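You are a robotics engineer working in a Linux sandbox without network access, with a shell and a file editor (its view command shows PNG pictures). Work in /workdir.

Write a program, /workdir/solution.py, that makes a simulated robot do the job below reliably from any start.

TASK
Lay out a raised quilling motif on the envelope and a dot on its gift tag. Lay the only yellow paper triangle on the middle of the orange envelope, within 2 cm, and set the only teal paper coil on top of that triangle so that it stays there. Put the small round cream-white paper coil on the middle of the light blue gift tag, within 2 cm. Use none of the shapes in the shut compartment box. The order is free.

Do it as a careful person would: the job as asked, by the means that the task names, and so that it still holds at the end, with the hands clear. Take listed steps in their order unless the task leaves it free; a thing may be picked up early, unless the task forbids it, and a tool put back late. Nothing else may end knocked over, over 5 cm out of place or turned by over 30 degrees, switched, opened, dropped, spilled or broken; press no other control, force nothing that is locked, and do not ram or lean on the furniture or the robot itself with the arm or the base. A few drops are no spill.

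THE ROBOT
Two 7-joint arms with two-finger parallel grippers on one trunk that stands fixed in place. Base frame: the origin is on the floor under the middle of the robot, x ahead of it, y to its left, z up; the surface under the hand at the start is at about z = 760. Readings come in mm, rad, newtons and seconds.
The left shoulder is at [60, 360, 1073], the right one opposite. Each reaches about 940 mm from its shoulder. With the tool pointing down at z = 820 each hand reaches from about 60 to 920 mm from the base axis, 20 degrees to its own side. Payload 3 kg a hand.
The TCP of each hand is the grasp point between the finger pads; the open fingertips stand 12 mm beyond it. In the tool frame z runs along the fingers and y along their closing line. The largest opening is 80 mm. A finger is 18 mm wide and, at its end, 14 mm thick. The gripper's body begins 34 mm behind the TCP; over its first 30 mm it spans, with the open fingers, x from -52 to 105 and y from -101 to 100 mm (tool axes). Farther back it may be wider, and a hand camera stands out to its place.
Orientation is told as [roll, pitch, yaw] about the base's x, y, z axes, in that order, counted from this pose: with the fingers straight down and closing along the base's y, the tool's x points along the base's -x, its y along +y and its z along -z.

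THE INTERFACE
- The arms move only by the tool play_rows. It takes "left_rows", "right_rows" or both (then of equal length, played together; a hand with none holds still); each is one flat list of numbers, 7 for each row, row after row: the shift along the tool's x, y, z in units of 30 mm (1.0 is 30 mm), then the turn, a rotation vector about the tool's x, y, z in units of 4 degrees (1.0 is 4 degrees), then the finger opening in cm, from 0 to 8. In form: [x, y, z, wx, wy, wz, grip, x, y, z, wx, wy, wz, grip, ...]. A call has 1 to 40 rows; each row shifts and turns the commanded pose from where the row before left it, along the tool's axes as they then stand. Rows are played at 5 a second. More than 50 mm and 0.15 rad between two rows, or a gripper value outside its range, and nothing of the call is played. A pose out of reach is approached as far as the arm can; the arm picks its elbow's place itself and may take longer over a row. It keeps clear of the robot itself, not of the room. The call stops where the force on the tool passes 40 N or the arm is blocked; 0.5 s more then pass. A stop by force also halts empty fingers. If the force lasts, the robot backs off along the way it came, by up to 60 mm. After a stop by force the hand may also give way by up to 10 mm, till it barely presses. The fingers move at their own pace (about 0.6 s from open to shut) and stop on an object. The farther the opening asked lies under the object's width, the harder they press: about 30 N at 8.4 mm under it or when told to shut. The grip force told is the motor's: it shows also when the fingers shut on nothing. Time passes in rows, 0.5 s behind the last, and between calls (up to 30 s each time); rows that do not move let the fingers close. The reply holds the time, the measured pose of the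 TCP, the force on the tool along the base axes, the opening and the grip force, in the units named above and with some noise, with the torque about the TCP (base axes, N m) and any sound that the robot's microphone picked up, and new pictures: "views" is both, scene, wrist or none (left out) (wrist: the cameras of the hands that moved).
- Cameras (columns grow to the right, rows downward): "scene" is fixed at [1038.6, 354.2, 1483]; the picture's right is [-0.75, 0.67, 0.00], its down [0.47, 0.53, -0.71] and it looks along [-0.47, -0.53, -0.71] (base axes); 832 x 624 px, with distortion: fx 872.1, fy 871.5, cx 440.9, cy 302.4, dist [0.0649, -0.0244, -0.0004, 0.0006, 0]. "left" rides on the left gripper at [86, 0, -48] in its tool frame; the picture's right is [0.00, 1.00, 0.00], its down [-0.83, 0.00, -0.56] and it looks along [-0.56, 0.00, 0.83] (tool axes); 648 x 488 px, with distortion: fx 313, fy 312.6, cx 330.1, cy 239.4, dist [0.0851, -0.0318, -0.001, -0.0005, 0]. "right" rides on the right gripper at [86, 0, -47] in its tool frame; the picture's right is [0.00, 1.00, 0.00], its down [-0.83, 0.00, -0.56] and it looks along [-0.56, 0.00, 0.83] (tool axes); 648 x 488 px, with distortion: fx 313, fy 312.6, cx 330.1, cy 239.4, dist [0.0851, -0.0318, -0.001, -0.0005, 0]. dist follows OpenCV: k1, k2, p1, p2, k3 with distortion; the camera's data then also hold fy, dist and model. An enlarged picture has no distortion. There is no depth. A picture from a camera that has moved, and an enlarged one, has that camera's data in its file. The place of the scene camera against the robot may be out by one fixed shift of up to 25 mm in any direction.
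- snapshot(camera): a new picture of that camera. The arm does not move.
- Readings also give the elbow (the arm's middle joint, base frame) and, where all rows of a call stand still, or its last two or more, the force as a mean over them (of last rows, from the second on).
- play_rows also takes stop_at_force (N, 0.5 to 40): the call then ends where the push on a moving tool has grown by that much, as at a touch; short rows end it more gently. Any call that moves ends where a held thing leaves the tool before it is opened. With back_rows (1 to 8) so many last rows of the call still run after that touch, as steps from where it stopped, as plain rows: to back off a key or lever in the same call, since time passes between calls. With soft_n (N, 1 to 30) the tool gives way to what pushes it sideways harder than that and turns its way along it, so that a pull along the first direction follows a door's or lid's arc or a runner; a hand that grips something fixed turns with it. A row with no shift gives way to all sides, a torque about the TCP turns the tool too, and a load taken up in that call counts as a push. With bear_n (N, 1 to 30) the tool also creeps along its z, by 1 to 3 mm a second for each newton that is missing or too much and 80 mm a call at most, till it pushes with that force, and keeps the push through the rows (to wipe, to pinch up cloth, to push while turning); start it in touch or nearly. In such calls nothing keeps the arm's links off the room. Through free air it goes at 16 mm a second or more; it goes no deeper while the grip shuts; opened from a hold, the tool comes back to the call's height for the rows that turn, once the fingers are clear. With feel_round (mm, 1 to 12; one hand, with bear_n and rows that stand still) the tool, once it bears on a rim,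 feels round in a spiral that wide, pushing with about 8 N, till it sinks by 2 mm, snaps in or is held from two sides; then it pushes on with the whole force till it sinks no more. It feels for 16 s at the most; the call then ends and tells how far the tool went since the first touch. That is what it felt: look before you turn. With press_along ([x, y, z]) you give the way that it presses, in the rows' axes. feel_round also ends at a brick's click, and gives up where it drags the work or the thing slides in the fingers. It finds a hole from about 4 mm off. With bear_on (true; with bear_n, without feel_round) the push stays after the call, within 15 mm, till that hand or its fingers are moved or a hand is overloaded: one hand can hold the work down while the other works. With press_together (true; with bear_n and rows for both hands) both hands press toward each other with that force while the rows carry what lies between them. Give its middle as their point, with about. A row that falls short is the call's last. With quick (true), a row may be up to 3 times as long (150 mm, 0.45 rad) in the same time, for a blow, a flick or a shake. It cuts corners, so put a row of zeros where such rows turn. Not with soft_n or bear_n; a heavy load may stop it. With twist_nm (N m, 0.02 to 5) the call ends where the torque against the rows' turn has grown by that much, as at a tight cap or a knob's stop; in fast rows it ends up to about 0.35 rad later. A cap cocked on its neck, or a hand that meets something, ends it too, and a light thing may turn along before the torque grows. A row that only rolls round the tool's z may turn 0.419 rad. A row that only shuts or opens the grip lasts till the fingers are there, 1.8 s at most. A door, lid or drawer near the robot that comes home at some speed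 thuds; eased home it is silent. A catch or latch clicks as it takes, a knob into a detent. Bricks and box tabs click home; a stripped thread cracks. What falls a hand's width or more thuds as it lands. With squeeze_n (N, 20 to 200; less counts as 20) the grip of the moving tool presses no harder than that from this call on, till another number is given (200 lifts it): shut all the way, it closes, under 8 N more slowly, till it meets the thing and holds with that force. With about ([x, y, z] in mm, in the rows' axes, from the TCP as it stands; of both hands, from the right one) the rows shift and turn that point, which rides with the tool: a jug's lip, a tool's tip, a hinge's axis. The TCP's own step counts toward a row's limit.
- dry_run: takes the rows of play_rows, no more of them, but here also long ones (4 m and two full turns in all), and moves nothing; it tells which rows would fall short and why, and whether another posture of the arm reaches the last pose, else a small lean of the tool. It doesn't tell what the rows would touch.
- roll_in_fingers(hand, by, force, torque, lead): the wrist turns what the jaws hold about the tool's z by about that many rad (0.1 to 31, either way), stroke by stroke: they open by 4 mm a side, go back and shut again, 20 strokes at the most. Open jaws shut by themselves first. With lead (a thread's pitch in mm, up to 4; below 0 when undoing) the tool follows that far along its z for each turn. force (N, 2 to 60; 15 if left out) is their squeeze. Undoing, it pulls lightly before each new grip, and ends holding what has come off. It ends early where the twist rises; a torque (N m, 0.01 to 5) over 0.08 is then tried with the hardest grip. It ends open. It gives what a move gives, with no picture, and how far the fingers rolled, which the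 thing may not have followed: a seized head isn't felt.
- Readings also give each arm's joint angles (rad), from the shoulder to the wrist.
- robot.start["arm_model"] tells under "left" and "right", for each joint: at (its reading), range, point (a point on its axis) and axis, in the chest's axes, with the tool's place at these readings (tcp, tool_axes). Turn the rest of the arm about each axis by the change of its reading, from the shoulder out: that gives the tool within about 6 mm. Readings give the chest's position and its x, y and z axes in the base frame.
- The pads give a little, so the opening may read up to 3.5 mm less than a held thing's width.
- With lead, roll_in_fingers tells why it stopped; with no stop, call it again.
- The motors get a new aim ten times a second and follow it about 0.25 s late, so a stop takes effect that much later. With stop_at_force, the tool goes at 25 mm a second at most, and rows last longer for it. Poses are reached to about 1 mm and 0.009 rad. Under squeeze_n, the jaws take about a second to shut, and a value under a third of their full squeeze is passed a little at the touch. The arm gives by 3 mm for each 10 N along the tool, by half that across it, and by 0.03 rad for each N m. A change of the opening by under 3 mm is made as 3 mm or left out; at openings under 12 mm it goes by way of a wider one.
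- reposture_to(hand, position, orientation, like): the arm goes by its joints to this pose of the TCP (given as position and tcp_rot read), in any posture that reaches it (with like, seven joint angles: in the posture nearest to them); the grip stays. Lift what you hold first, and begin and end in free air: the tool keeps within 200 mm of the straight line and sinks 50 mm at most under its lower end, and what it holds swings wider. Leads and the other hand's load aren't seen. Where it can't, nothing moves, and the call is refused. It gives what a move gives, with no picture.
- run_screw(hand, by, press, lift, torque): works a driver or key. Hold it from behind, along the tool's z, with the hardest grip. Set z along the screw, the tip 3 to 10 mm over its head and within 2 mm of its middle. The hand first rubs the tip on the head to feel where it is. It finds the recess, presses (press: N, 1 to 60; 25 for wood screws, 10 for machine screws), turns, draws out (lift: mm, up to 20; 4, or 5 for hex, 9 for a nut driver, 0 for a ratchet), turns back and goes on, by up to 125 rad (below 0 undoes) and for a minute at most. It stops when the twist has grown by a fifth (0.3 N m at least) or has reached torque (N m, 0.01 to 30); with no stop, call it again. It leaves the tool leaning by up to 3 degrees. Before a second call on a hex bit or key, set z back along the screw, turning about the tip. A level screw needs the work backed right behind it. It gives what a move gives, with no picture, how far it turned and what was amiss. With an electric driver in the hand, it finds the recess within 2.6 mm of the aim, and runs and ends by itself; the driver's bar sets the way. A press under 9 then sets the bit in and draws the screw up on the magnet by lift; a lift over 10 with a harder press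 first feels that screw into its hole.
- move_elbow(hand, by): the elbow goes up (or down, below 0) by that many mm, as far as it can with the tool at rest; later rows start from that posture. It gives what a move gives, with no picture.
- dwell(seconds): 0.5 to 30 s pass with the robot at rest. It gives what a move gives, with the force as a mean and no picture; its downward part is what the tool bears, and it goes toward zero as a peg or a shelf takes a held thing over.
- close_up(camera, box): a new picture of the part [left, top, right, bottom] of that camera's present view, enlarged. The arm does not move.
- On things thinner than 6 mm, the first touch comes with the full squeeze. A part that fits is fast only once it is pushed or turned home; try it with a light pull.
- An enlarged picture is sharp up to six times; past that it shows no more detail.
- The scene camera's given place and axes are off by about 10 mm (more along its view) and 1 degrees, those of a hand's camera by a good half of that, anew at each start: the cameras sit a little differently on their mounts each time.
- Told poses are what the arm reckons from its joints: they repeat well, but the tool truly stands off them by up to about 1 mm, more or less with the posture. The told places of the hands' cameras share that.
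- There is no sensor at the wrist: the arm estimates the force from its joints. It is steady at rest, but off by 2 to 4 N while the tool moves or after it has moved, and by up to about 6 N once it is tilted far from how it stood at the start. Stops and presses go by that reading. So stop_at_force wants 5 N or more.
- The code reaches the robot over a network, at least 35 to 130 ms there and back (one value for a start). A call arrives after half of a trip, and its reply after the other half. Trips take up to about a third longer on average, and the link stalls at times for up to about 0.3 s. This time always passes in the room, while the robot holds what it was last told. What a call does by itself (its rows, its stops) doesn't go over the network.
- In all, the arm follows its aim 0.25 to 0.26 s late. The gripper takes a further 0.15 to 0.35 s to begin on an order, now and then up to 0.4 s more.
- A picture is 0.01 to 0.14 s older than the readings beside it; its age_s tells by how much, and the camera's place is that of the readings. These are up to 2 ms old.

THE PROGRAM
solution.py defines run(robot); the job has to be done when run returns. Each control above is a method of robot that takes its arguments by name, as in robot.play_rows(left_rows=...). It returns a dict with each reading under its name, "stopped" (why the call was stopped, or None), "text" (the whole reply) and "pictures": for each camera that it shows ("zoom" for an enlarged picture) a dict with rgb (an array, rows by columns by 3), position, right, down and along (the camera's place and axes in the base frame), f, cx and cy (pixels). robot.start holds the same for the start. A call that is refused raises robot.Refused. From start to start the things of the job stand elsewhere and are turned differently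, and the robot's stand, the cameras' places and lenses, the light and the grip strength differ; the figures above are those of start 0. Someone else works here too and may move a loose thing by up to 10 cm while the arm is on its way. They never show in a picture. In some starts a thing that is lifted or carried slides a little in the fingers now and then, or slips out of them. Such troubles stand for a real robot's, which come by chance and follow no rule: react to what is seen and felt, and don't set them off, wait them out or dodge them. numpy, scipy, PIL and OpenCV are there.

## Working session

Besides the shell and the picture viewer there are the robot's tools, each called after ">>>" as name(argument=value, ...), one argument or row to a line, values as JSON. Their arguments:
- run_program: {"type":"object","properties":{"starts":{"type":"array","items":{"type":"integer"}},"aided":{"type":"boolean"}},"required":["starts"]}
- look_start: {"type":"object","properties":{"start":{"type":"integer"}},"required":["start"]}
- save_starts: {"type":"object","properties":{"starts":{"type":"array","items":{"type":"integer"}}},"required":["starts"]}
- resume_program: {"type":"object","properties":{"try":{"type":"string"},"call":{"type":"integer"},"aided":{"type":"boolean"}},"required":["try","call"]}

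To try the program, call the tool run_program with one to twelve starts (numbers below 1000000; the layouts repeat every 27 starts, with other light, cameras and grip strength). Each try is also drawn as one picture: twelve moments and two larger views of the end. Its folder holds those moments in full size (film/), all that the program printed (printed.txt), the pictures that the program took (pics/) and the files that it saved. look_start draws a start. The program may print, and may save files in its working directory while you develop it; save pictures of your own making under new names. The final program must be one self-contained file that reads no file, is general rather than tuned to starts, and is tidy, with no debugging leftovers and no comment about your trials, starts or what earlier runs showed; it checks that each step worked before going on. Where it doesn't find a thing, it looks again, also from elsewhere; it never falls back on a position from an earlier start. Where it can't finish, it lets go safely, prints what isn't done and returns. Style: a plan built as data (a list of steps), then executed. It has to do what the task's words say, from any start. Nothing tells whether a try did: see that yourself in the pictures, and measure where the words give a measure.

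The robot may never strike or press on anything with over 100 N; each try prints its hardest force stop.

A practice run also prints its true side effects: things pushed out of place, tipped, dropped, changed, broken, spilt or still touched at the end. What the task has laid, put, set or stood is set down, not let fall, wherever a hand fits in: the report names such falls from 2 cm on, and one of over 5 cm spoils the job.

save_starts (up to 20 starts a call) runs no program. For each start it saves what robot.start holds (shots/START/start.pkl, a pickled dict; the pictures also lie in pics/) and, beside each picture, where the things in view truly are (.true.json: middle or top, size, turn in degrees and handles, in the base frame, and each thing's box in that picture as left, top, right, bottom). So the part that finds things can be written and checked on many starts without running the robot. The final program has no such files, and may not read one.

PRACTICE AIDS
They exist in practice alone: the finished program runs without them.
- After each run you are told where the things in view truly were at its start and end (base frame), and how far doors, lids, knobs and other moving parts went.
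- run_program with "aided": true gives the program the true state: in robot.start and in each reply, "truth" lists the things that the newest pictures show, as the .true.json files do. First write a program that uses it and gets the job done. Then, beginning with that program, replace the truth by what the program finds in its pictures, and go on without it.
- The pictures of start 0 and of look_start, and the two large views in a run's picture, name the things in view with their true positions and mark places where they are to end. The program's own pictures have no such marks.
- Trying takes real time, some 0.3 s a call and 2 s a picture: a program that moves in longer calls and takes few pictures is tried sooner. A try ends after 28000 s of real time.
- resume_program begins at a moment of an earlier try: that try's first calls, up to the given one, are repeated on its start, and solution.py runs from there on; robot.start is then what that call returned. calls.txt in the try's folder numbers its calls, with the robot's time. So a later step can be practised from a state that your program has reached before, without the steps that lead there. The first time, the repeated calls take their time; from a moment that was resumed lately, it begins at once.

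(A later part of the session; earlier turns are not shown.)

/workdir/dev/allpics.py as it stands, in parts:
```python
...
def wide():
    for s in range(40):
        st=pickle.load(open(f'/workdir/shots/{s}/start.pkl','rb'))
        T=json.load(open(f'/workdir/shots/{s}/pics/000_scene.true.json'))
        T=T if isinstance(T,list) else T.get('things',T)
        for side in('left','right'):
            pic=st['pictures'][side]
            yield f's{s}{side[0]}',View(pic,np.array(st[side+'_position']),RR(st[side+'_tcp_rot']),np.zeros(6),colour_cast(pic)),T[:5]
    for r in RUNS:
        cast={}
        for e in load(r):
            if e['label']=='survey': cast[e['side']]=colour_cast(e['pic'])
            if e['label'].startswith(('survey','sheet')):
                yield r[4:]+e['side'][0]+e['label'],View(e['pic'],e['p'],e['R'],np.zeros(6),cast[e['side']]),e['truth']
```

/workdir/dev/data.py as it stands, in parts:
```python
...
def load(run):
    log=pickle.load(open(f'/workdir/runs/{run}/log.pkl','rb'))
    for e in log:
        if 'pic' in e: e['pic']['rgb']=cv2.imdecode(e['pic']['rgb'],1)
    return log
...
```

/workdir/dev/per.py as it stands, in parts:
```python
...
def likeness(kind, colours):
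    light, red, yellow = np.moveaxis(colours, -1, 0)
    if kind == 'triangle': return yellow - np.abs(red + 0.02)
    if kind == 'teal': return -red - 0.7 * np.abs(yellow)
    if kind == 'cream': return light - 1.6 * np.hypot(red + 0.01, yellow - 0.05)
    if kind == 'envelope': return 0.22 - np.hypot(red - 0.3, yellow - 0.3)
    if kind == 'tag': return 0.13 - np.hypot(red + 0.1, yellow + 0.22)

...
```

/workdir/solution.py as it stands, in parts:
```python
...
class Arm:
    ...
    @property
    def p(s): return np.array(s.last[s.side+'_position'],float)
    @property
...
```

```bash
cd /workdir; cat > dev/main.py <<'E'
"""Lays a raised quilling motif on an envelope and a dot on its gift tag.

The hand cameras find everything. Each is first calibrated on the piece that its hand
goes for. A piece is measured from above, pinched lightly, carried low and set down by
touch; then the result is measured, and the step is done anew if it doesn't hold.
Lengths are in mm and angles in rad; places are in the robot's base frame.
"""
from dataclasses import dataclass, replace
from typing import Callable

import cv2
import numpy as np
from scipy import ndimage
from scipy.optimize import least_squares
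from scipy.spatial.transform import Rotation

TABLE = 760.0               # height of the table top
TIP = 12.4                  # the fingertips stand this far beyond the TCP
TIP_GAP = 1.1               # they stay this far above what a gripped piece lies on
PAD = (18.0, 14.0)          # width and thickness of a fingertip
PINCH = 3.0                 # the jaws are asked to close this much under a piece's width
CARRY = TABLE + 47          # TCP height for carrying; it clears what lies on the table
HOVER = TABLE + 52          # TCP height for the last look at a piece
STUDY = TABLE + 75          # TCP height for a close look
LOOKOUT = TABLE + 240       # TCP height for an overview
SHOULDER = (60.0, 360.0)    # of the left arm; the right one is opposite
REACH = (250.0, 795.0)      # of the TCP from its shoulder, seen from above
YAW_LIMIT = 1.45
ATTEMPTS = 8                # for one step
ROUNDS = 3                  # through the whole plan

# Places (x, y on the hand's own side, yaw) from which a hand looks over the table.
LOOKOUTS = [(370, 200, 0), (600, 200, 0), (560, 0, 0), (480, 430, 0),
            (640, 120, -1.1), (640, 260, 1.1), (320, 60, 0)]
PARK = (450, 450)


@dataclass(frozen=True)
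class Thing:
    """likeness maps (lightness, redness, yellowness) to a score that is high on the thing."""
    name: str
    shape: str
    size: tuple
    height: float
    likeness: Callable


TRIANGLE = Thing('yellow triangle', 'triangle', (13, 18), 5.0,
                 lambda light, red, yellow: yellow - np.abs(red + 0.02))
TEAL = Thing('teal coil', 'coil', (8, 8), 5.0,
             lambda light, red, yellow: -red - 0.7 * np.abs(yellow))
CREAM = Thing('cream coil', 'coil', (7, 7), 5.0,
              lambda light, red, yellow: light - 1.6 * np.hypot(red + 0.01, yellow - 0.05))
ENVELOPE = Thing('orange envelope', 'sheet', (86, 195), 1.0,
                 lambda light, red, yellow: 0.22 - np.hypot(red - 0.3, yellow - 0.3))
TAG = Thing('light blue tag', 'sheet', (55, 90), 0.3,
            lambda light, red, yellow: 0.13 - np.hypot(red + 0.1, yellow + 0.22))


@dataclass(frozen=True)
class Step:
    """The piece is to lie on the base, at most `within` from its middle."""
    piece: Thing
    base: Thing
    within: float


PLAN = [Step(CREAM, TAG, within=12),
        Step(TRIANGLE, ENVELOPE, within=14),
        Step(TEAL, TRIANGLE, within=2.8)]


class Setback(Exception):
    """Something went wrong that another attempt may mend."""


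@dataclass
class Sighting:
    """Where a thing is: its middle, the height of its underside and its corner points."""
    xy: np.ndarray
    floor: float
    outline: np.ndarray


@dataclass
class Grip:
    """TCP place and yaw for taking a piece, and the piece's width between the jaws."""
    xy: np.ndarray
    yaw: float
    width: float


def distance(a, b):
    return float(np.linalg.norm(np.subtract(a[:2], b[:2])))


def heading(yaw):
    return np.array([np.cos(yaw), np.sin(yaw)])


def tool_axes(roll, pitch, yaw):
    return Rotation.from_euler('xyz', [roll, pitch, yaw]).as_matrix() @ np.diag([-1.0, 1.0, -1.0])


# ---------------------------------------------------------------- pictures

def log_colours(rgb):
    """Lightness, redness and yellowness; the last two don't change with exposure or shade."""
    red, green, blue = np.moveaxis(np.log(np.asarray(rgb, np.float32) + 3), -1, 0)
    return np.stack([(red + green + blue) / 3, red - green, green - blue])


def colour_cast(picture):
    """The bare table's hue in an overview; all colours are counted from it."""
    _, red, yellow = np.median(log_colours(picture['rgb'][60:320]), axis=(1, 2))
    return np.float32([0, red, yellow])[:, None, None]


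@dataclass
class View:
    """A hand camera's picture with the tool's pose and the camera's mounting error."""
    picture: dict
    tcp: np.ndarray
    axes: np.ndarray
    mount: np.ndarray
    cast: np.ndarray

    @property
    def origin(self):
        return np.asarray(self.picture['position']) + self.axes @ self.mount[:3]

    def project(self, points):
        """Pixels (column, row) at which the points show."""
        camera = self.picture
        turn = Rotation.from_rotvec(self.axes @ self.mount[3:]).as_matrix()
        frame = turn @ np.column_stack([camera['right'], camera['down'], camera['along']])
        local = (np.asarray(points, float) - self.origin) @ frame
        depth = np.maximum(local[..., 2], 1e-3)
        x = np.clip(local[..., 0] / depth, -1.4, 1.4)
        y = np.clip(local[..., 1] / depth, -1.1, 1.1)
        if camera.get('dist') is not None:
            k1, k2, p1, p2, k3 = camera['dist']
            r2 = x * x + y * y
            gain = 1 + r2 * (k1 + r2 * (k2 + r2 * k3))
            x, y = (x * gain + 2 * p1 * x * y + p2 * (r2 + 2 * x * x),
                    y * gain + 2 * p2 * x * y + p1 * (r2 + 2 * y * y))
        return np.stack([camera['cx'] + camera['f'] * x,
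                         camera['cy'] + camera.get('fy', camera['f']) * y], -1)

    def relevel(self, xy, z, new_z):
        """Where the line of sight through (xy, z) is at the height new_z."""
        origin = self.origin
        return origin[:2] + (xy - origin[:2]) * (origin[2] - new_z) / (origin[2] - z)


class Map:
    """A square part of a view, laid flat on the level plane at height z."""

    def __init__(self, view, centre, half, step, z, past_fingers=False):
        count = int(half / step)
        self.step, self.cast = step, view.cast
        self.xy = np.asarray(centre[:2]) + step * np.dstack(np.mgrid[-count:count + 1, -count:count + 1])
        pixels = view.project(np.dstack([self.xy, np.full(self.xy.shape[:2], z)])).astype(np.float32)
        rgb = view.picture['rgb'].astype(np.float32)
        self.rgb = cv2.remap(rgb, pixels, None, cv2.INTER_LINEAR, borderMode=cv2.BORDER_REPLICATE)
        rows, columns = rgb.shape[:2]
        if not past_fingers:
            rows = min(rows, view.project(view.tcp + view.axes @ [PAD[0] / 2 + 4, 0, TIP + 4])[1])
        self.seen = (pixels >= 0).all(-1) & (pixels < [columns - 1, rows - 1]).all(-1)

    def colours(self, blur):
        return log_colours(cv2.GaussianBlur(self.rgb, (0, 0), blur / self.step)) - self.cast

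    def mask(self, thing, level, blur, speck):
        """Where the thing's colour shows, without patches narrower than `speck` cells."""
        mask = ((thing.likeness(*self.colours(blur)) > level) & self.seen).astype(np.uint8)
        return cv2.morphologyEx(mask, cv2.MORPH_OPEN, np.ones((speck, speck), np.uint8))

    def cells(self, xy):
        return np.round((xy - self.xy[0, 0]) / self.step).astype(np.int32)


def find_spots(view, piece):
    """(cost, xy) of the spots in a wide view that have the piece's colour and size."""
    flat = Map(view, view.tcp, 1.6 * (view.origin[2] - TABLE), 1.0, TABLE + piece.height / 2)
    colours = flat.colours(0.9)
    score = piece.likeness(*colours)
    if piece is CREAM:
        ground = log_colours(cv2.medianBlur(flat.rgb.astype(np.uint8), 31)) - flat.cast
        score -= piece.likeness(*ground)
    labels, _ = ndimage.label((score > 0.16) & flat.seen)
    spots = []
    for label, box in enumerate(ndimage.find_objects(labels), 1):
        blob = labels[box] == label
        peak = score[box][blob].max()
        core = blob & (score[box] > 0.45 * peak)
        if peak < 0.22 or not 12 <= core.sum() <= 500:
            continue
        points = flat.xy[box][core]
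        size = 4 * np.sqrt(np.maximum(np.linalg.eigvalsh(np.cov(points.T)), 0.01))
        misfit = np.abs(np.log(size / np.add(piece.size, [0, 1])))
        if misfit[0] > 0.55 or misfit[1] > 0.65:
            continue
        around = np.s_[max(box[0].start - 18, 0):box[0].stop + 18, max(box[1].start - 18, 0):box[1].stop + 18]
        ring = flat.seen[around] & ~ndimage.binary_dilation(labels[around] == label, iterations=5)
        ground = colours[(slice(None), *around)][:, ring]
        if ground.size == 0:
            continue
        unrest = np.percentile(np.abs(ground - np.median(ground, axis=1, keepdims=True)), 70, axis=1)
        cost = 2 * misfit.sum() + 4 * unrest.sum() + 3 * max(0.4 - peak, 0)
        if piece is CREAM:
            _, red, yellow = np.median(colours[(slice(None), *box)][:, core], axis=1)
            if yellow < -0.05:
                continue
            cost += 10 * np.hypot(red + 0.01, yellow - 0.05)
        spots.append((cost, points.mean(0)))
    return spots


def find_sheets(view, sheet):
    """(cost, Sighting, is it wholly in view) of the patches in a wide view that may be the sheet."""
    flat = Map(view, view.tcp, 1.6 * (view.origin[2] - TABLE), 1.5, TABLE + sheet.height)
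    labels, count = ndimage.label(flat.mask(sheet, 0, 1.2, 5))
    border = ndimage.binary_dilation(~flat.seen, iterations=2) | ~ndimage.binary_erosion(flat.seen)
    found = []
    for label in range(1, count + 1):
        patch = labels == label
        area = patch.sum() * flat.step ** 2
        if area < 0.15 * np.prod(sheet.size):
            continue
        rectangle = cv2.minAreaRect(flat.xy[patch].astype(np.float32))
        size = np.sort(rectangle[1])
        misfit = np.abs(np.log(size / sheet.size)).max()
        whole = not (patch & border).any()
        if whole and (misfit > 0.25 or area < 0.7 * size.prod()):
            continue
        sighting = Sighting(np.array(rectangle[0]), TABLE, cv2.boxPoints(rectangle))
        found.append((misfit + (0 if whole else 1), sighting, whole))
    return found


def rough_places(view, thing):
    """(cost, xy) of whatever may be the thing in a wide view, the likeliest first."""
    if thing.shape == 'sheet':
        places = [(cost, sighting.xy) for cost, sighting, _ in find_sheets(view, thing)]
    else:
        places = find_spots(view, thing)
    return sorted(places, key=lambda place: place[0])


def measure_coil(view, coil, near, half, floor, least_score):
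    """Finds the point that the edges of the coil's turns run round."""
    flat = Map(view, near, half, 0.12, floor + coil.height, past_fingers=True)
    light = flat.colours(0.09)[0]
    slope = (cv2.Sobel(light, cv2.CV_32F, 0, 1) + 1j * cv2.Sobel(light, cv2.CV_32F, 1, 0)) / (8 * flat.step)
    edges = slope ** 2 / ((np.abs(slope) + 1e-6) * (np.abs(slope) + 0.15)) * flat.seen
    radius = coil.size[0] / 2
    count = int((radius + 0.3) / flat.step)
    arm = np.tensordot([1, 1j], np.mgrid[-count:count + 1, -count:count + 1] * flat.step, 1)
    disc = (np.abs(arm) > 0.7) & (np.abs(arm) < radius + 0.3)
    rings = disc * np.exp(2j * np.angle(arm)) / disc.sum()
    score = sum(cv2.filter2D(np.float32(part(edges)), -1, np.float32(part(rings)))
                for part in (np.real, np.imag))
    light, red, yellow = flat.colours(1.2)
    if coil is CREAM:
        score *= np.hypot(red + 0.01, yellow - 0.1) < 0.13
    else:
        score *= coil.likeness(light, red, yellow) > 0.3
    best = np.unravel_index(np.argmax(score), score.shape)
    if score[best] < least_score:
        return None
    rim = radius * heading(np.linspace(0, 2 * np.pi, 72, endpoint=False)).T
    return Sighting(flat.xy[best], floor, flat.xy[best] + rim)


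def measure_footprint(view, piece, near, half, floor):
    """The footprint is what the silhouette covers at the piece's foot and at its top alike."""
    inside = True
    for z in (floor, floor + piece.height):
        flat = Map(view, near, half, 0.15, z, past_fingers=True)
        mask = flat.mask(piece, 0.25, 0.25, 3)
        count, labels, stats, _ = cv2.connectedComponentsWithStats(cv2.dilate(mask, np.ones((11, 11), np.uint8)))
        if count < 2:
            return None
        mask &= labels == 1 + np.argmax(stats[1:, cv2.CC_STAT_AREA])
        hull = cv2.fillConvexPoly(np.zeros_like(mask), cv2.convexHull(cv2.findNonZero(mask)), 1)
        inside = inside & (hull > 0)
    points = flat.xy[inside]
    if not 0.42 < len(points) * flat.step ** 2 / np.prod(piece.size) < 1.1:
        return None
    outline = cv2.convexHull(points.astype(np.float32))[:, 0]
    widths = np.ptp(outline @ heading(np.radians(np.arange(0, 180, 3))), axis=0)
    if np.abs(np.log([widths.min() / piece.size[0], widths.max() / piece.size[1]])).max() > 0.33:
        return None
    return Sighting(points.mean(0), floor, outline)


def examine(view, piece, near, half, least_score=0.45):
    """Measures a loose piece in an enlarged view, at the height of what it lies on."""
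    ground = Map(view, near, 18, 0.5, TABLE, past_fingers=True)
    on_envelope = ground.mask(ENVELOPE, 0, 0.5, 3).sum() > 0.3 * ground.seen.sum()
    floor = TABLE + ENVELOPE.height * on_envelope
    if piece.shape == 'triangle':
        return measure_footprint(view, piece, near, half, floor)
    coil = measure_coil(view, piece, near, half, floor, least_score)
    triangle = coil and measure_footprint(view, TRIANGLE, coil.xy, 24, floor)
    if triangle:
        raised = view.relevel(coil.xy, floor + piece.height, floor + TRIANGLE.height + piece.height)
        if cv2.pointPolygonTest(triangle.outline, tuple(map(float, raised)), True) > -0.3:
            return Sighting(raised, floor + TRIANGLE.height, coil.outline + raised - coil.xy)
    return coil


def free_room(view, piece, found):
    """A Map round the piece and, for its cells, the distance to the nearest other object."""
    flat = Map(view, found.xy, 48, 0.5, found.floor + 2)
    light, red, yellow = colours = flat.colours(0.6)
    on_sheet = np.maximum(ENVELOPE.likeness(*colours), TAG.likeness(*colours)) > 0.02
    neutral = np.hypot(red, yellow) < 0.12
    shade = light - np.median(light[flat.seen]) if flat.seen.any() else light
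    on_table = neutral & (shade < 0.35) & (shade > -0.8)
    clutter = (~on_sheet & ~on_table & flat.seen).astype(np.uint8)
    own = np.vstack([view.relevel(found.outline, z, found.floor + 2)
                     for z in (found.floor, found.floor + piece.height)])
    own = cv2.fillConvexPoly(np.zeros_like(clutter), cv2.convexHull(flat.cells(own)[:, ::-1].copy()), 1)
    clutter[cv2.dilate(own, np.ones((7, 7), np.uint8)) > 0] = 0
    clutter = cv2.morphologyEx(clutter, cv2.MORPH_OPEN, np.ones((4, 4), np.uint8))
    return flat, np.minimum(cv2.distanceTransform(1 - clutter, cv2.DIST_L2, 3) * flat.step, 9.0)


def grip_at(found, yaw, shift):
    """The grip across the piece at that yaw, `shift` ahead of its middle."""
    ahead, across = heading(yaw), heading(yaw + np.pi / 2)
    extent = (found.outline - found.xy) @ across
    return Grip(found.xy + shift * ahead + (extent.max() + extent.min()) / 2 * across, yaw, np.ptp(extent))


def jaw_gap(width):
    return width + 12


def choose_grip(view, piece, found, failed_yaws):
    """(yaw, shift) of a grip that the piece can't turn out of, with room for the fingers."""
    flat, room = free_room(view, piece, found)
    options = []
    for yaw in np.linspace(-YAW_LIMIT, YAW_LIMIT, 59):
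        if grip_at(found, yaw, 0).width > min(grip_at(found, yaw + turn, 0).width
                                              for turn in np.linspace(-0.2, 0.2, 9)) + 0.06:
            continue
        for shift in (0, -3, 3, -5.5, 5.5):
            grip = grip_at(found, yaw, shift)
            side = np.linspace(grip.width / 2 + 1, jaw_gap(grip.width) / 2 + PAD[1], 20)
            ahead, across = np.meshgrid(np.linspace(-PAD[0] / 2, PAD[0] / 2, 19), np.r_[side, -side])
            under = grip.xy + np.outer(ahead, heading(yaw)) + np.outer(across, heading(yaw + np.pi / 2))
            clearance = room[tuple(np.clip(flat.cells(under), 0, len(room) - 1).T)]
            merit = clearance.min() - 20 * np.mean(clearance == 0) - 0.8 * abs(yaw) - 0.6 * abs(shift)
            merit -= 4 * sum(abs(yaw - failed) < 0.35 for failed in failed_yaws)
            options.append((merit, yaw, shift))
    if not options:
        raise Setback(f'the {piece.name} offers no sound grip')
    return max(options)[1:]


def fit_mount(views, points):
    """The mounting error (shift, turn) under which all views put a piece at the same place.

    Also returns that place and the largest disagreement that is left.
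    """
    pixels = [view.project(point) for view, point in zip(views, points)]
    height = points[0][2]

    def misses(guess):
        place = np.append(guess[6:], height)
        return np.concatenate([(replace(view, mount=guess[:6]).project(place) - pixel)
                               * np.linalg.norm(place - view.origin) / view.picture['f']
                               for view, pixel in zip(views, pixels)])

    spread = np.array([6, 6, 6, 0.012, 0.012, 0.012])
    fit = least_squares(lambda guess: np.append(misses(guess) / 0.2, guess[:6] / spread),
                        np.append(views[0].mount, points[0][:2]), x_scale=np.append(spread, [6, 6]))
    return fit.x[:6], fit.x[6:], np.abs(misses(fit.x)).max()


# ---------------------------------------------------------------- a hand

class Hand:
    """One arm with its gripper and camera. The tool always points straight down."""

    def __init__(self, robot, side):
        self.robot, self.side = robot, side
        self.sign = 1 if side == 'left' else -1
        self.shoulder = np.array(SHOULDER) * [1, self.sign]
        self.reading = robot.start
        self.aim, self.aim_axes = self.position, self.axes
        self.opening = 80.0
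        self.load = None
        self.mount = np.zeros(6)
        self.calibrated = False
        self.first_view = None
        self.tip = TIP

    @property
    def position(self):
        return np.array(self.reading[f'{self.side}_position'], float)

    @property
    def axes(self):
        return tool_axes(*self.reading[f'{self.side}_tcp_rot'])

    @property
    def width(self):
        return self.reading[f'{self.side}_gripper_width']

    def reachable(self, xy):
        """The place nearest to xy that the TCP reaches."""
        arm = np.asarray(xy[:2], float) - self.shoulder
        length = np.linalg.norm(arm)
        return self.shoulder + arm * np.clip(length, *REACH) / length

    def shortfall(self, xy):
        return distance(xy, self.reachable(xy))

    def holds(self):
        return self.width > self.opening + 0.7

    def play(self, target, axes, step, rest, **options):
        """Plays a straight move and `rest` still rows; returns why it was stopped, or None."""
        shift = target - self.aim
        turn = Rotation.from_matrix(self.aim_axes.T @ axes).as_rotvec()
        count = int(max(np.linalg.norm(shift) / step, np.linalg.norm(turn) / 0.1)) + 1
        rows = []
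        for index in range(count):
            frame = self.aim_axes @ Rotation.from_rotvec(turn * index / count).as_matrix()
            rows.append([*(frame.T @ shift / count / 30), *(np.degrees(turn / count) / 4), self.opening / 10])
        rows += [[0] * 6 + [self.opening / 10]] * rest
        stopped = None
        while rows and not stopped:
            batch, rows = rows[:40], rows[40:]
            self.reading = self.robot.play_rows(**{f'{self.side}_rows': np.ravel(batch).tolist()},
                                                views='none', **options)
            stopped = self.reading['stopped']
        error = self.position - target
        if stopped or np.linalg.norm(error) > 1.3:
            self.aim, self.aim_axes = self.position, self.axes
        else:
            self.aim, self.aim_axes = target + error / 2, axes
        if self.load and not self.holds():
            piece, self.load = self.load, None
            raise Setback(f'the {piece.name} slipped out of the fingers')
        return stopped

    def move(self, xy=None, z=None, yaw=None, step=30.0):
        """Goes in a straight line, and makes sure that it arrives."""
        target = np.array([*(self.aim[:2] if xy is None else xy[:2]), self.aim[2] if z is None else z])
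        axes = self.aim_axes if yaw is None else tool_axes(0, 0, yaw)
        for _ in range(3):
            stopped = self.play(target, axes, step, rest=2)
            if stopped:
                raise Setback(f'the {self.side} hand was stopped: {stopped}')
            askew = Rotation.from_matrix(self.axes.T @ axes).magnitude()
            if np.linalg.norm(self.position - target) < 1.5 and askew < 0.03:
                return
        if np.linalg.norm(self.position - target) > 4 or askew > 0.06:
            raise Setback(f'the {self.side} hand does not reach {np.round(target)}')

    def rise(self, z=CARRY):
        if self.position[2] < z - 2:
            self.move(z=z, step=8)

    def travel(self, xy, z, yaw=0.0):
        self.rise()
        self.move(self.reachable(xy), z, yaw)

    def park(self):
        place = np.array(PARK) * [1, self.sign]
        if distance(self.position, place) > 10:
            self.rise(STUDY)
            self.move(place, LOOKOUT, 0.0)

    def set_jaws(self, opening):
        self.opening = float(np.clip(opening, 0, 80))
        self.play(self.aim, self.aim_axes, 1, rest=3, squeeze_n=20)

    def touch_down(self, expected):
        """Creeps down to a contact that is expected at that TCP height; returns its height.

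        A stop well above that height counts only if a second one confirms it.
        """
        before = np.inf
        for _ in range(4):
            target = np.append(self.aim[:2], expected - 4)
            if not self.play(target, self.aim_axes, 0.5, rest=1, stop_at_force=5):
                break
            height = self.position[2]
            if height < expected + 1.2 or height > before - 0.7:
                return height
            before = height
        raise Setback(f'the {self.side} hand felt nothing under it')

    def view(self, picture):
        cast = self.first_view.cast if self.first_view else colour_cast(picture)
        return View(picture, self.position, self.axes, self.mount, cast)

    def look(self):
        self.reading = self.robot.snapshot(camera=self.side)
        view = self.view(self.reading['pictures'][self.side])
        self.first_view = self.first_view or view
        return view

    def look_at(self, point, half):
        """An enlarged view that reaches `half` mm to each side of the point."""
        lens = replace(self.first_view, mount=self.mount)
        point = lens.tcp + lens.axes @ self.axes.T @ (np.asarray(point) - self.position)
        size = np.array(lens.picture['rgb'].shape[1::-1])
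        reach = max(lens.picture['f'] * half / np.linalg.norm(point - lens.origin), size[0] / 12)
        reach = np.minimum(reach * size / size[0], size / 2)
        middle = np.clip(lens.project(point), reach, size - reach)
        box = [int(edge) for edge in (*(middle - reach), *(middle + reach))]
        self.reading = self.robot.close_up(camera=self.side, box=box)
        return self.view(self.reading['pictures']['zoom'])


# ---------------------------------------------------------------- the job

class Job:
    def __init__(self, robot):
        self.hands = [Hand(robot, 'left'), Hand(robot, 'right')]
        self.places = {}        # where each thing was last seen or let go
        self.laid = set()       # pieces whose last move ended in setting them down

    def use(self, hand):
        """Makes room for the hand."""
        for other in self.hands:
            if other is not hand:
                other.park()
        return hand

    def hand_for(self, *places):
        """The hand that reaches the first place and, as far as it can, the others too."""
        def effort(hand):
            return (max(hand.shortfall(places[0]) - 4, 0),
                    max(max(hand.shortfall(place) - 10, 0) for place in places),
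                    sum(distance(place, hand.shoulder) for place in places))
        return min(self.hands, key=effort)

    # Finding things

    def overview(self, hand, x, y, yaw):
        self.use(hand).travel((x, y * hand.sign), LOOKOUT, yaw * hand.sign)
        return hand.look()

    def survey(self):
        """Notes roughly where the things of the plan are."""
        views = [self.overview(hand, *LOOKOUTS[0]) for hand in self.hands]
        for thing in {thing for step in PLAN for thing in (step.piece, step.base)}:
            places = [place for view in views for place in rough_places(view, thing)]
            if places:
                self.places[thing] = min(places, key=lambda place: place[0])[1]

    def leads(self, thing, partner):
        """Yields (place, yaw to look from): the last known place, then what a search turns up."""
        last = self.places.get(thing)
        hands = self.hands
        if last is not None:
            yield last, 0.0
            hand = self.hand_for(last, *partner)
            self.use(hand).travel(last + [20, 0], TABLE + 170)
            for _, place in rough_places(hand.look(), thing)[:2]:
                yield place, 0.0
            hands = sorted(hands, key=lambda other: other is not hand)
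        for x, y, yaw in LOOKOUTS:
            for hand in hands:
                for _, place in rough_places(self.overview(hand, x, y, yaw), thing)[:2]:
                    yield place, yaw * hand.sign
        if last is not None:
            yield from ((last, yaw) for yaw in (-1.3, 1.3))

    def locate(self, thing, goal=None):
        """Returns the hand that has looked and what it measured; `goal` guides the choice of hand."""
        partner = [] if goal is None else [goal]
        tried = []
        for place, yaw in self.leads(thing, partner):
            if sum(distance(place, other) < 12 and abs(yaw - other_yaw) < 0.5 for other, other_yaw in tried) > 1:
                continue
            tried.append((place, yaw))
            hand = self.hand_for(place, *partner)
            if hand.shortfall(place) > 60:
                continue
            study = self.study_sheet if thing.shape == 'sheet' else self.study_piece
            found = study(self.use(hand), thing, place, yaw)
            if found:
                self.places[thing] = found.xy
                return hand, found
        self.places.pop(thing, None)
        raise LookupError(f'the {thing.name} is nowhere to be seen')

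    def study_sheet(self, hand, sheet, place, yaw):
        for _ in range(2):
            hand.travel(place - 30 * heading(yaw), TABLE + 170, yaw)
            found = [entry for entry in find_sheets(hand.look(), sheet) if distance(entry[1].xy, place) < 160]
            if not found:
                return None
            _, sighting, whole = min(found, key=lambda entry: entry[0])
            if whole:
                return sighting
            place = sighting.xy
        return None

    def study_piece(self, hand, piece, place, yaw):
        hand.travel(place + 35 * heading(yaw), STUDY, yaw)
        half = 30 if hand.calibrated else 42
        found = examine(hand.look_at([*place, TABLE + piece.height], half), piece, place, half)
        if found and not hand.calibrated:
            return self.calibrate(hand, piece, found)
        return found

    def calibrate(self, hand, piece, found):
        """Views the piece from several poses to learn how the camera sits on the hand."""
        poses = [((35, 0), STUDY, 0), ((0, 0), HOVER, 0.9), ((0, 0), HOVER, 0), ((0, 0), HOVER, -0.9),
                 ((0, 35), STUDY + 50, 0), ((35, 0), STUDY, 0)]
        views, points = [], []
        for offset, z, yaw in poses:
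            hand.travel(found.xy + offset, z, yaw)
            view = hand.look_at([*found.xy, found.floor + piece.height], 34)
            seen = examine(view, piece, found.xy, 34, least_score=0.27)
            if seen is None:
                return None
            views.append(view)
            points.append([*view.relevel(seen.xy, seen.floor + piece.height, found.floor + piece.height),
                           found.floor + piece.height])
        mount, xy, disagreement = fit_mount(views, points)
        if disagreement > 0.9:
            return None
        hand.mount, hand.calibrated = mount, True
        return examine(replace(view, mount=mount), piece, xy, 24)

    # Moving things

    def pick(self, hand, piece, found, failed_yaws):
        """Takes the piece up; returns its middle in the tool's x, y and the grip's height over its underside."""
        yaw, shift = choose_grip(hand.look(), piece, found, failed_yaws)
        grip = grip_at(found, yaw, shift)
        hand.set_jaws(jaw_gap(grip.width))
        hand.travel(grip.xy, HOVER, yaw)
        seen = examine(hand.look_at([*found.xy, found.floor + piece.height], 24), piece, found.xy, 24, 0.27)
        if seen is None or distance(seen.xy, found.xy) > 3:
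            raise Setback(f'the {piece.name} is no longer where it was')
        grip = grip_at(seen, yaw, shift)
        if hand.shortfall(grip.xy) > 8:
            raise Setback(f'the {piece.name} is out of reach')
        failed_yaws.append(yaw)
        self.laid.discard(piece)
        contact = seen.floor + hand.tip
        hand.move(grip.xy, contact + piece.height + 3, yaw, step=6)
        if seen.floor < TABLE + TRIANGLE.height:
            height = hand.touch_down(contact)
            if height > contact + 3:
                raise Setback(f'a finger came down on something by the {piece.name}')
            contact = height
            hand.tip = contact - seen.floor
        hand.move(grip.xy, contact + TIP_GAP, step=2)
        hand.set_jaws(grip.width - PINCH)
        if not hand.holds() or hand.width > grip.width + 2.5:
            hand.set_jaws(jaw_gap(grip.width))
            raise Setback(f'the fingers did not close on the {piece.name}')
        failed_yaws.pop()
        hand.load = piece
        offset = np.array([(seen.xy - hand.position[:2]) @ hand.axes[:2, 0], (seen.xy - grip.xy) @ hand.axes[:2, 1]])
        hang = hand.position[2] - seen.floor
        hand.rise()
        return offset, hang

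    def let_go(self, hand):
        """Opens on a piece that has been set down, and lifts the fingers off it."""
        piece, hand.load = hand.load, None
        hand.set_jaws(jaw_gap(hand.width))
        self.places[piece] = hand.position[:2]
        self.laid.add(piece)
        hand.rise()

    def set_on_level(self, hand, xy, floor, offset, hang):
        """Carries the held piece to xy and sets it down on the table or a sheet."""
        place = hand.reachable(xy - tool_axes(0, 0, 0)[:2, :2] @ offset)
        hand.move(place, CARRY, 0.0, step=15)
        hand.move(place, floor + hang + 6.5, step=6)
        if hand.touch_down(floor + hang) > floor + hang + 4:
            raise Setback(f'something lies where the {hand.load.name} is to go')
        self.let_go(hand)

    def set_on_piece(self, hand, base, target, offset, hang):
        """Comes down beside the base, slides over it and centres the held coil by sight."""
        piece, top = hand.load, target.floor + base.height
        beside = hand.reachable(target.xy + [0, 22 * hand.sign])
        hand.move(beside, CARRY, 0.0, step=15)
        seen = examine(hand.look_at([*target.xy, top], 28), base, target.xy, 28)
        if seen is None or distance(seen.xy, target.xy) > 6:
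            raise Setback(f'the {base.name} is no longer where it was')
        over = top + hang + 5
        hand.move(beside, over, step=6)
        held = self.held_place(hand, hand.position[2] - hang)
        offset = hand.axes[:2, :2] @ offset if held is None else held - hand.position[:2]
        for _ in range(4):
            hand.move(seen.xy - offset, over, step=6)
            hand.touch_down(top + hang)
            held = self.held_place(hand, top)
            if held is None or distance(held, seen.xy) < 1.5:
                break
            offset = held - hand.position[:2]
        else:
            raise Setback(f'the {piece.name} could not be centred')
        self.let_go(hand)

    def held_place(self, hand, floor):
        """Middle of the held piece, given the height of its underside; None if it can't be made out."""
        view = hand.look_at([*hand.position[:2], floor + hand.load.height / 2], 24)
        seen = measure_footprint(view, hand.load, hand.position, 20, floor)
        return seen and seen.xy

    def carry_out(self, step, failed_yaws):
        """Moves the step's piece onto its base."""
        _, target = self.locate(step.base, self.places.get(step.piece))
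        hand, found = self.locate(step.piece, target.xy)
        offset, hang = self.pick(hand, step.piece, found, failed_yaws)
        try:
            if hand.shortfall(target.xy) > (step.within - 3 if step.base.shape == 'sheet' else 8):
                towards_hand = hand.shoulder - target.xy
                relay = target.xy + towards_hand / np.linalg.norm(towards_hand) * 35
                self.set_on_level(hand, relay, TABLE, offset, hang)
            elif step.base.shape == 'sheet':
                self.set_on_level(hand, target.xy, target.floor + step.base.height, offset, hang)
            else:
                self.set_on_piece(hand, step.base, target, offset, hang)
        except Setback:
            if hand.load:
                hand.rise()
                self.set_on_level(hand, found.xy, TABLE, offset, hang)
            raise
        finally:
            self.places[step.piece] = hand.position[:2]

    # Running the plan

    def fault(self, step):
        """What is still wrong with the step's result, or None."""
        if step.piece not in self.laid:
            return f'the {step.piece.name} has not been set on the {step.base.name}'
        _, found = self.locate(step.piece, self.places.get(step.base))
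        _, base = self.locate(step.base, found.xy)
        off = distance(found.xy, base.xy)
        if off > step.within or found.floor < base.floor + step.base.height - 2:
            return f'the {step.piece.name} lies {off:.0f} mm from the middle of the {step.base.name}'
        return None

    def perform(self, step):
        """Does the step unless it holds already; returns whether anything had to be done."""
        failed_yaws = []
        for attempt in range(ATTEMPTS):
            try:
                fault = self.fault(step)
                if fault is None:
                    return attempt > 0
                if step.piece in self.laid:
                    print(f'Once more: {fault}.')
                self.carry_out(step, failed_yaws)
            except Setback as setback:
                print(f'Once more: {setback}.')
        return True

    def withdraw(self):
        for hand in self.hands:
            hand.park()


def run(robot):
    job = Job(robot)
    job.survey()
    for _ in range(ROUNDS):
        if not any([job.perform(step) for step in PLAN]):
            break
    job.withdraw()
E
cat > dev/shim.py <<'E'


# ---- dev shim
import functools, traceback
_LOG = open('log.txt', 'w'); _T = {'T': None}; _N = ['tri', 'env', 'teal', 'cream', 'tag']
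np.set_printoptions(precision=1, suppress=True, linewidth=200)
def _log(*a): print(*a, file=_LOG, flush=True)
def _s(v):
    if isinstance(v, Thing): return v.name
    if isinstance(v, Hand): return v.side
    if isinstance(v, Sighting): return f'S({v.xy},{v.floor})'
    if isinstance(v, View): return 'view'
    if isinstance(v, Step): return v.piece.name
    if isinstance(v, Job): return ''
    if isinstance(v, (tuple, list)): return '[' + ' '.join(_s(x) for x in v) + ']'
    if isinstance(v, float): return f'{v:.2f}'
    return str(v)
class _Robot:
    def __init__(s, r): s.r = r; s.start = r.start; s.Refused = r.Refused; s.n = 0; s.pics = 0; s.note(r.start)
    def note(s, o):
        T = o.get('truth')
        if T:
            for n, a, b in zip(_N, _T['T'] or T, T):
                if _T['T'] is None: _log('   truth', n, b['centre'], b['yaw'])
                elif np.linalg.norm(np.subtract(a['centre'], b['centre'])) > 1.5 or abs(a['tilt'] - b['tilt']) > 3:
                    _log('      *', n, a['centre'], '->', b['centre'], 'yaw', b['yaw'], 'tilt', b['tilt'])
            _T['T'] = T[:5]
    def __getattr__(s, name):
        def call(**k):
            o = getattr(s.r, name)(**k); s.n += 1
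            side = k.get('camera') or ('left' if 'left_rows' in k else 'right')
            _log(f'    #{s.n} {name} {side}', np.array(o[side + '_position']), 'yaw %.2f' % o[side + '_tcp_rot'][2], 'w', o[side + '_gripper_width'], o[side + '_gripper_force'], 'F', np.array(o[side + '_ft_force']), str(o['stopped'] or '')[:40], 't', o['t'])
            s.note(o); return o
        return call
def _wrap(f):
    @functools.wraps(f)
    def g(*a, **k):
        try: r = f(*a, **k)
        except Exception as e:
            _log(f.__name__, _s(a), 'RAISED', repr(e)); raise
        _log(f.__name__, _s(a), '=>', _s(r)); return r
    return g
for _n in ('examine', 'choose_grip', 'fit_mount', 'rough_places'): globals()[_n] = _wrap(globals()[_n])
for _n in ('locate', 'pick', 'held_place', 'fault', 'carry_out'): setattr(Job, _n, _wrap(getattr(Job, _n)))
_run = run
def run(robot):
    r = _Robot(robot)
    try: _run(r)
    finally: print('calls', r.n); _LOG.flush()
E
cat dev/main.py dev/shim.py > solution.py; python3 -c "import solution"; rm -f log.txt
```

```text
(no output)
```

>>> run_program(
  starts=[0,1,5],
  aided=true,
)

```text
start 0: the program crashed; ended at 5 s after 3 calls; force stops 0; side effects: none; picture: runs/009_start0/film.png
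truly, at the start (base frame, mm): quilled triangle middle [614.0, 137.0, 762.0], turned -5.0 degrees; gift envelope middle [750.0, 0.0, 760.0], turned -91.0 degrees; quilled coil middle [641.0, 157.0, 762.0], turned -110.0 degrees; quilled coil middle [570.0, -100.0, 762.0], turned -90.0 degrees; gift tag middle [803.0, -181.0, 760.0], turned 131.0 degrees; tweezer leg middle [714.0, 394.0, 765.0], turned to -0.0 degrees (shut 0.0, open 6.0); quilled triangle middle [721.0, 143.0, 762.0], turned -90.0 degrees; craft tweezers middle [720.0, 394.0, 765.0], turned -78.0 degrees; craft glue bottle middle [678.0, -65.0, 772.0], turned -20.0 degrees; craft glue tip cap middle [720.0, -300.0, 767.0], turned -90.0 degrees; quilled triangle middle [823.0, 367.0, 766.0], turned -90.0 degrees; orange envelope end middle [751.0, 74.0, 760.0], turned to 0.1 degrees (shut 0.0, open 70.0); quilled triangle middle [825.0, 394.0, 766.0], turned -90.0 degrees; quilled triangle middle [848.0, 365.0, 766.0], turned -90.0 degrees; craft glue nozzle middle [693.0, -22.0, 772.0], turned -20.0 degrees; quilled triangle middle [825.0, 431.0, 766.0], turned -90.0 degrees
truly, at the end (base frame, mm): quilled triangle middle [614.0, 137.0, 762.0], turned -5.0 degrees; gift envelope middle [750.0, 0.0, 760.0], turned -91.0 degrees; quilled coil middle [641.0, 157.0, 762.0], turned -110.0 degrees; quilled coil middle [570.0, -100.0, 762.0], turned -90.0 degrees; gift tag middle [803.0, -181.0, 760.0], turned 131.0 degrees; green envelope end middle [696.0, -579.0, 760.0], turned to 0.1 degrees (shut 0.0, open 70.0); craft glue tip cap middle [720.0, -300.0, 767.0], turned -90.0 degrees; gift envelope middle [770.0, -575.0, 760.0], turned 3.0 degrees; gift tag middle [790.0, -400.0, 760.0],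 turned -82.0 degrees; quilled triangle middle [721.0, 143.0, 762.0], turned -90.0 degrees
truly, parts that move: tweezer leg turns from 0 (shut) to 6 (open) degrees: -0 at the start, -0 to -0 on the way, -0 at the end; orange envelope end turns from 0 (shut) to 70 (open) degrees: 0.1 at the start, 0.1 to 0.1 on the way, 0.1 at the end; green envelope end turns from 0 (shut) to 70 (open) degrees: 0.1 at the start, 0.1 to 0.1 on the way, 0.1 at the end
calls 3
Traceback (most recent call last):
  File "solution.py", line 828, in run
    try: _run(r)
         ~~~~^^^
  File "solution.py", line 776, in run
    job.survey()
    ~~~~~~~~~~^^
  File "solution.py", line 554, in survey
    views = [self.overview(hand, *LOOKOUTS[0]) for hand in self.hands]
             ~~~~~~~~~~~~~^^^^^^^^^^^^^^^^^^^^
  File "solution.py", line 550, in overview
    return hand.look()
           ~~~~~~~~~^^
  File "solution.py", line 505, in look
    self.reading = self.robot.snapshot(camera=self.side)
                   ~~~~~~~~~~~~~~~~~~~^^^^^^^^^^^^^^^^^^
  File "solution.py", line 812, in call
    _log(f'    #{s.n} {name} {side}', np.array(o[side + '_position']), 'yaw %.2f' % o[side + '_tcp_rot'][2], 'w', o[side + '_gripper_width'], o[side + '_gripper_force'], 'F', np.array(o[side + '_ft_force']), str(o['stopped'] or '')[:40], 't', o['t'])
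                                               ~^^^^^^^^^^^^^^^^^^^^
KeyError: 'left_position'

start 1: the program crashed; ended at 5 s after 3 calls; force stops 0; side effects: none; picture: runs/009_start1/film.png
truly, at the start (base frame, mm): quilled triangle middle [507.0, 171.0, 762.0], turned 145.0 degrees; gift envelope middle [700.0, 0.0, 760.0], turned -91.0 degrees; quilled coil middle [580.0, 192.0, 762.0], turned -59.0 degrees; quilled coil middle [495.0, -119.0, 762.0], turned 112.0 degrees; gift tag middle [684.0, -214.0, 760.0], turned -41.0 degrees; craft glue tip cap middle [670.0, -300.0, 767.0], turned -90.0 degrees; quilled triangle middle [671.0, 143.0, 762.0], turned -90.0 degrees; orange envelope end middle [701.0, 74.0, 760.0], turned to 0.1 degrees (shut 0.0, open 70.0); craft glue nozzle middle [643.0, -22.0, 772.0], turned -20.0 degrees; gift tag middle [740.0, -400.0, 760.0], turned -82.0 degrees; craft glue bottle middle [628.0, -65.0, 772.0], turned -20.0 degrees; quilled triangle middle [753.0, 16.0, 762.0], turned -90.0 degrees; quilled triangle middle [773.0, 46.0, 762.0], turned -90.0 degrees; orange envelope end middle [699.0, -74.0, 761.0], turned to -0.6 degrees (shut 0.0, open 70.0); orange envelope flap middle [699.0, -84.0, 760.0], turned to -0.0 degrees (shut 0.0, open 178.0); quilled triangle middle [794.0, 28.0, 762.0], turned -90.0 degrees
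truly, at the end (base frame, mm): quilled triangle middle [507.0, 171.0, 762.0], turned 145.0 degrees; gift envelope middle [700.0, 0.0, 760.0], turned -91.0 degrees; quilled coil middle [580.0, 192.0, 762.0], turned -59.0 degrees; quilled coil middle [495.0, -119.0, 762.0], turned 112.0 degrees; gift tag middle [684.0, -214.0, 760.0], turned -41.0 degrees; green envelope end middle [646.0, -579.0, 760.0], turned to 0.1 degrees (shut 0.0, open 70.0); craft glue tip cap middle [670.0, -300.0, 767.0], turned -90.0 degrees; gift tag middle [740.0, -400.0, 760.0], turned -82.0 degrees; gift envelope middle [720.0, -575.0, 760.0], turned 3.0 degrees; quilled triangle middle [671.0, 143.0, 762.0], turned -90.0 degrees; craft glue nozzle middle [643.0, -22.0, 772.0], turned -20.0 degrees; tweezer leg middle [664.0, 394.0, 765.0], turned to -0.0 degrees (shut 0.0, open 6.0); orange envelope end middle [701.0, 74.0, 760.0], turned to 0.1 degrees (shut 0.0, open 70.0); craft tweezers middle [670.0, 394.0, 765.0], turned -78.0 degrees; green envelope end middle [794.0, -571.0, 761.0], turned to -0.6 degrees (shut 0.0, open 70.0); craft glue bottle middle [628.0, -65.0, 772.0], turned -20.0 degrees
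truly, parts that move: orange envelope end turns from 0 (shut) to 70 (open) degrees: 0.1 at the start, 0.1 to 0.1 on the way, 0.1 at the end; orange envelope end turns from 0 (shut) to 70 (open) degrees: -0.6 at the start, -0.6 to -0.6 on the way, -0.6 at the end; orange envelope flap turns from 0 (shut) to 178 (open) degrees: -0 at the start, -0 to -0 on the way, -0 at the end; green envelope end turns from 0 (shut) to 70 (open) degrees: 0.1 at the start, 0.1 to 0.1 on the way, 0.1 at the end; green envelope end turns from 0 (shut) to 70 (open) degrees: 0.1 at the start, 0.1 to 0.1 on the way, 0.1 at the end; tweezer leg turns from 0 (shut) to 6 (open) degrees: -0 at the start, -0 to -0 on the way, -0 at the end; orange envelope end turns from 0 (shut) to 70 (open) degrees: 0.1 at the start, 0.1 to 0.1 on the way, 0.1 at the end; green envelope end turns from 0 (shut) to 70 (open) degrees: -0.6 at the start, -0.6 to -0.6 on the way, -0.6 at the end
calls 3
Traceback (most recent call last):
  File "solution.py", line 828, in run
    try: _run(r)
         ~~~~^^^
  File "solution.py", line 776, in run
    job.survey()
    ~~~~~~~~~~^^
  File "solution.py", line 554, in survey
    views = [self.overview(hand, *LOOKOUTS[0]) for hand in self.hands]
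             ~~~~~~~~~~~~~^^^^^^^^^^^^^^^^^^^^
  File "solution.py", line 550, in overview
    return hand.look()
           ~~~~~~~~~^^
  File "solution.py", line 505, in look
    self.reading = self.robot.snapshot(camera=self.side)
                   ~~~~~~~~~~~~~~~~~~~^^^^^^^^^^^^^^^^^^
  File "solution.py", line 812, in call
    _log(f'    #{s.n} {name} {side}', np.array(o[side + '_position']), 'yaw %.2f' % o[side + '_tcp_rot'][2], 'w', o[side + '_gripper_width'], o[side + '_gripper_force'], 'F', np.array(o[side + '_ft_force']), str(o['stopped'] or '')[:40], 't', o['t'])
                                               ~^^^^^^^^^^^^^^^^^^^^
KeyError: 'left_position'

start 5: the program crashed; ended at 5 s after 3 calls; force stops 0; side effects: none; picture: runs/009_start5/film.png
truly, at the start (base frame, mm): quilled triangle middle [384.0, 43.0, 762.0], turned -19.0 degrees; gift envelope middle [650.0, -50.0, 760.0], turned -91.0 degrees; quilled coil middle [487.0, -31.0, 762.0], turned 50.0 degrees; quilled coil middle [425.0, -171.0, 762.0], turned 102.0 degrees; gift tag middle [737.0, -293.0, 760.0], turned 45.0 degrees; quilled triangle middle [621.0, 93.0, 762.0], turned -90.0 degrees; craft glue tip cap middle [620.0, -350.0, 767.0], turned -90.0 degrees; orange envelope end middle [651.0, 24.0, 760.0], turned to 0.1 degrees (shut 0.0, open 70.0); craft glue bottle middle [578.0, -115.0, 772.0], turned -20.0 degrees; tweezer leg middle [614.0, 344.0, 765.0], turned to -0.0 degrees (shut 0.0, open 6.0); orange envelope flap middle [649.0, -134.0, 760.0], turned to -0.0 degrees (shut 0.0, open 178.0); craft glue nozzle middle [593.0, -72.0, 772.0], turned -20.0 degrees; quilled triangle middle [723.0, -5.0, 762.0], turned -90.0 degrees; craft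 tweezers middle [620.0, 344.0, 765.0], turned -78.0 degrees; orange envelope end middle [649.0, -124.0, 761.0], turned to -0.6 degrees (shut 0.0, open 70.0); quilled triangle middle [703.0, -34.0, 762.0], turned -90.0 degrees
truly, at the end (base frame, mm): quilled triangle middle [384.0, 43.0, 762.0], turned -19.0 degrees; gift envelope middle [650.0, -50.0, 760.0], turned -91.0 degrees; quilled coil middle [487.0, -31.0, 762.0], turned 50.0 degrees; quilled coil middle [425.0, -171.0, 762.0], turned 102.0 degrees; gift tag middle [737.0, -293.0, 760.0], turned 45.0 degrees; craft glue tip cap middle [620.0, -350.0, 767.0], turned -90.0 degrees; green envelope end middle [596.0, -629.0, 760.0], turned to 0.1 degrees (shut 0.0, open 70.0); gift tag middle [690.0, -450.0, 760.0], turned -82.0 degrees; quilled triangle middle [621.0, 93.0, 762.0], turned -90.0 degrees; tweezer leg middle [614.0, 344.0, 765.0], turned to -0.0 degrees (shut 0.0, open 6.0); gift envelope middle [670.0, -625.0, 760.0], turned 3.0 degrees; craft tweezers middle [620.0, 344.0, 765.0], turned -78.0 degrees; orange envelope end middle [651.0, 24.0, 760.0], turned to 0.1 degrees (shut 0.0, open 70.0); green envelope end middle [744.0, -621.0, 761.0], turned to -0.6 degrees (shut 0.0, open 70.0); craft glue bottle middle [578.0, -115.0, 772.0], turned -20.0 degrees; craft glue nozzle middle [593.0, -72.0, 772.0], turned -20.0 degrees
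truly, parts that move: orange envelope end turns from 0 (shut) to 70 (open) degrees: 0.1 at the start, 0.1 to 0.1 on the way, 0.1 at the end; tweezer leg turns from 0 (shut) to 6 (open) degrees: -0 at the start, -0 to -0 on the way, -0 at the end; orange envelope flap turns from 0 (shut) to 178 (open) degrees: -0 at the start, -0 to -0 on the way, -0 at the end; orange envelope end turns from 0 (shut) to 70 (open) degrees: -0.6 at the start, -0.6 to -0.6 on the way, -0.6 at the end; orange envelope end turns from 0 (shut) to 70 (open) degrees: 0.1 at the start, 0.1 to 0.1 on the way, 0.1 at the end; green envelope end turns from 0 (shut) to 70 (open) degrees: 0.1 at the start, 0.1 to 0.1 on the way, 0.1 at the end; green envelope end turns from 0 (shut) to 70 (open) degrees: -0.6 at the start, -0.6 to -0.6 on the way, -0.6 at the end
calls 3
Traceback (most recent call last):
  File "solution.py", line 828, in run
    try: _run(r)
         ~~~~^^^
  File "solution.py", line 776, in run
    job.survey()
    ~~~~~~~~~~^^
  File "solution.py", line 554, in survey
    views = [self.overview(hand, *LOOKOUTS[0]) for hand in self.hands]
             ~~~~~~~~~~~~~^^^^^^^^^^^^^^^^^^^^
  File "solution.py", line 550, in overview
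    return hand.look()
           ~~~~~~~~~^^
  File "solution.py", line 505, in look
    self.reading = self.robot.snapshot(camera=self.side)
                   ~~~~~~~~~~~~~~~~~~~^^^^^^^^^^^^^^^^^^
  File "solution.py", line 812, in call
    _log(f'    #{s.n} {name} {side}', np.array(o[side + '_position']), 'yaw %.2f' % o[side + '_tcp_rot'][2], 'w', o[side + '_gripper_width'], o[side + '_gripper_force'], 'F', np.array(o[side + '_ft_force']), str(o['stopped'] or '')[:40], 't', o['t'])
                                               ~^^^^^^^^^^^^^^^^^^^^
KeyError: 'left_position'
```

```bash
cd /workdir; python3 - <<'E'
s=open('dev/main.py').read()
s=s.replace("""        self.reading = self.robot.snapshot(camera=self.side)
        view = self.view(self.reading['pictures'][self.side])
""","""        view = self.view(self.robot.snapshot(camera=self.side)['pictures'][self.side])
""").replace("""        self.reading = self.robot.close_up(camera=self.side, box=box)
        return self.view(self.reading['pictures']['zoom'])
""","""        return self.view(self.robot.close_up(camera=self.side, box=box)['pictures']['zoom'])
""")
open('dev/main.py','w').write(s)
s=open('dev/shim.py').read()
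s=s.replace("            _log(f'    #{s.n} {name} {side}', np.array","            if 'camera' in k: _log(f'    #{s.n} {name} {side}')\n            else: _log(f'    #{s.n} {side}', np.array")
open('dev/shim.py','w').write(s)
E
cat dev/main.py dev/shim.py > solution.py
```

```text
(no output)
```

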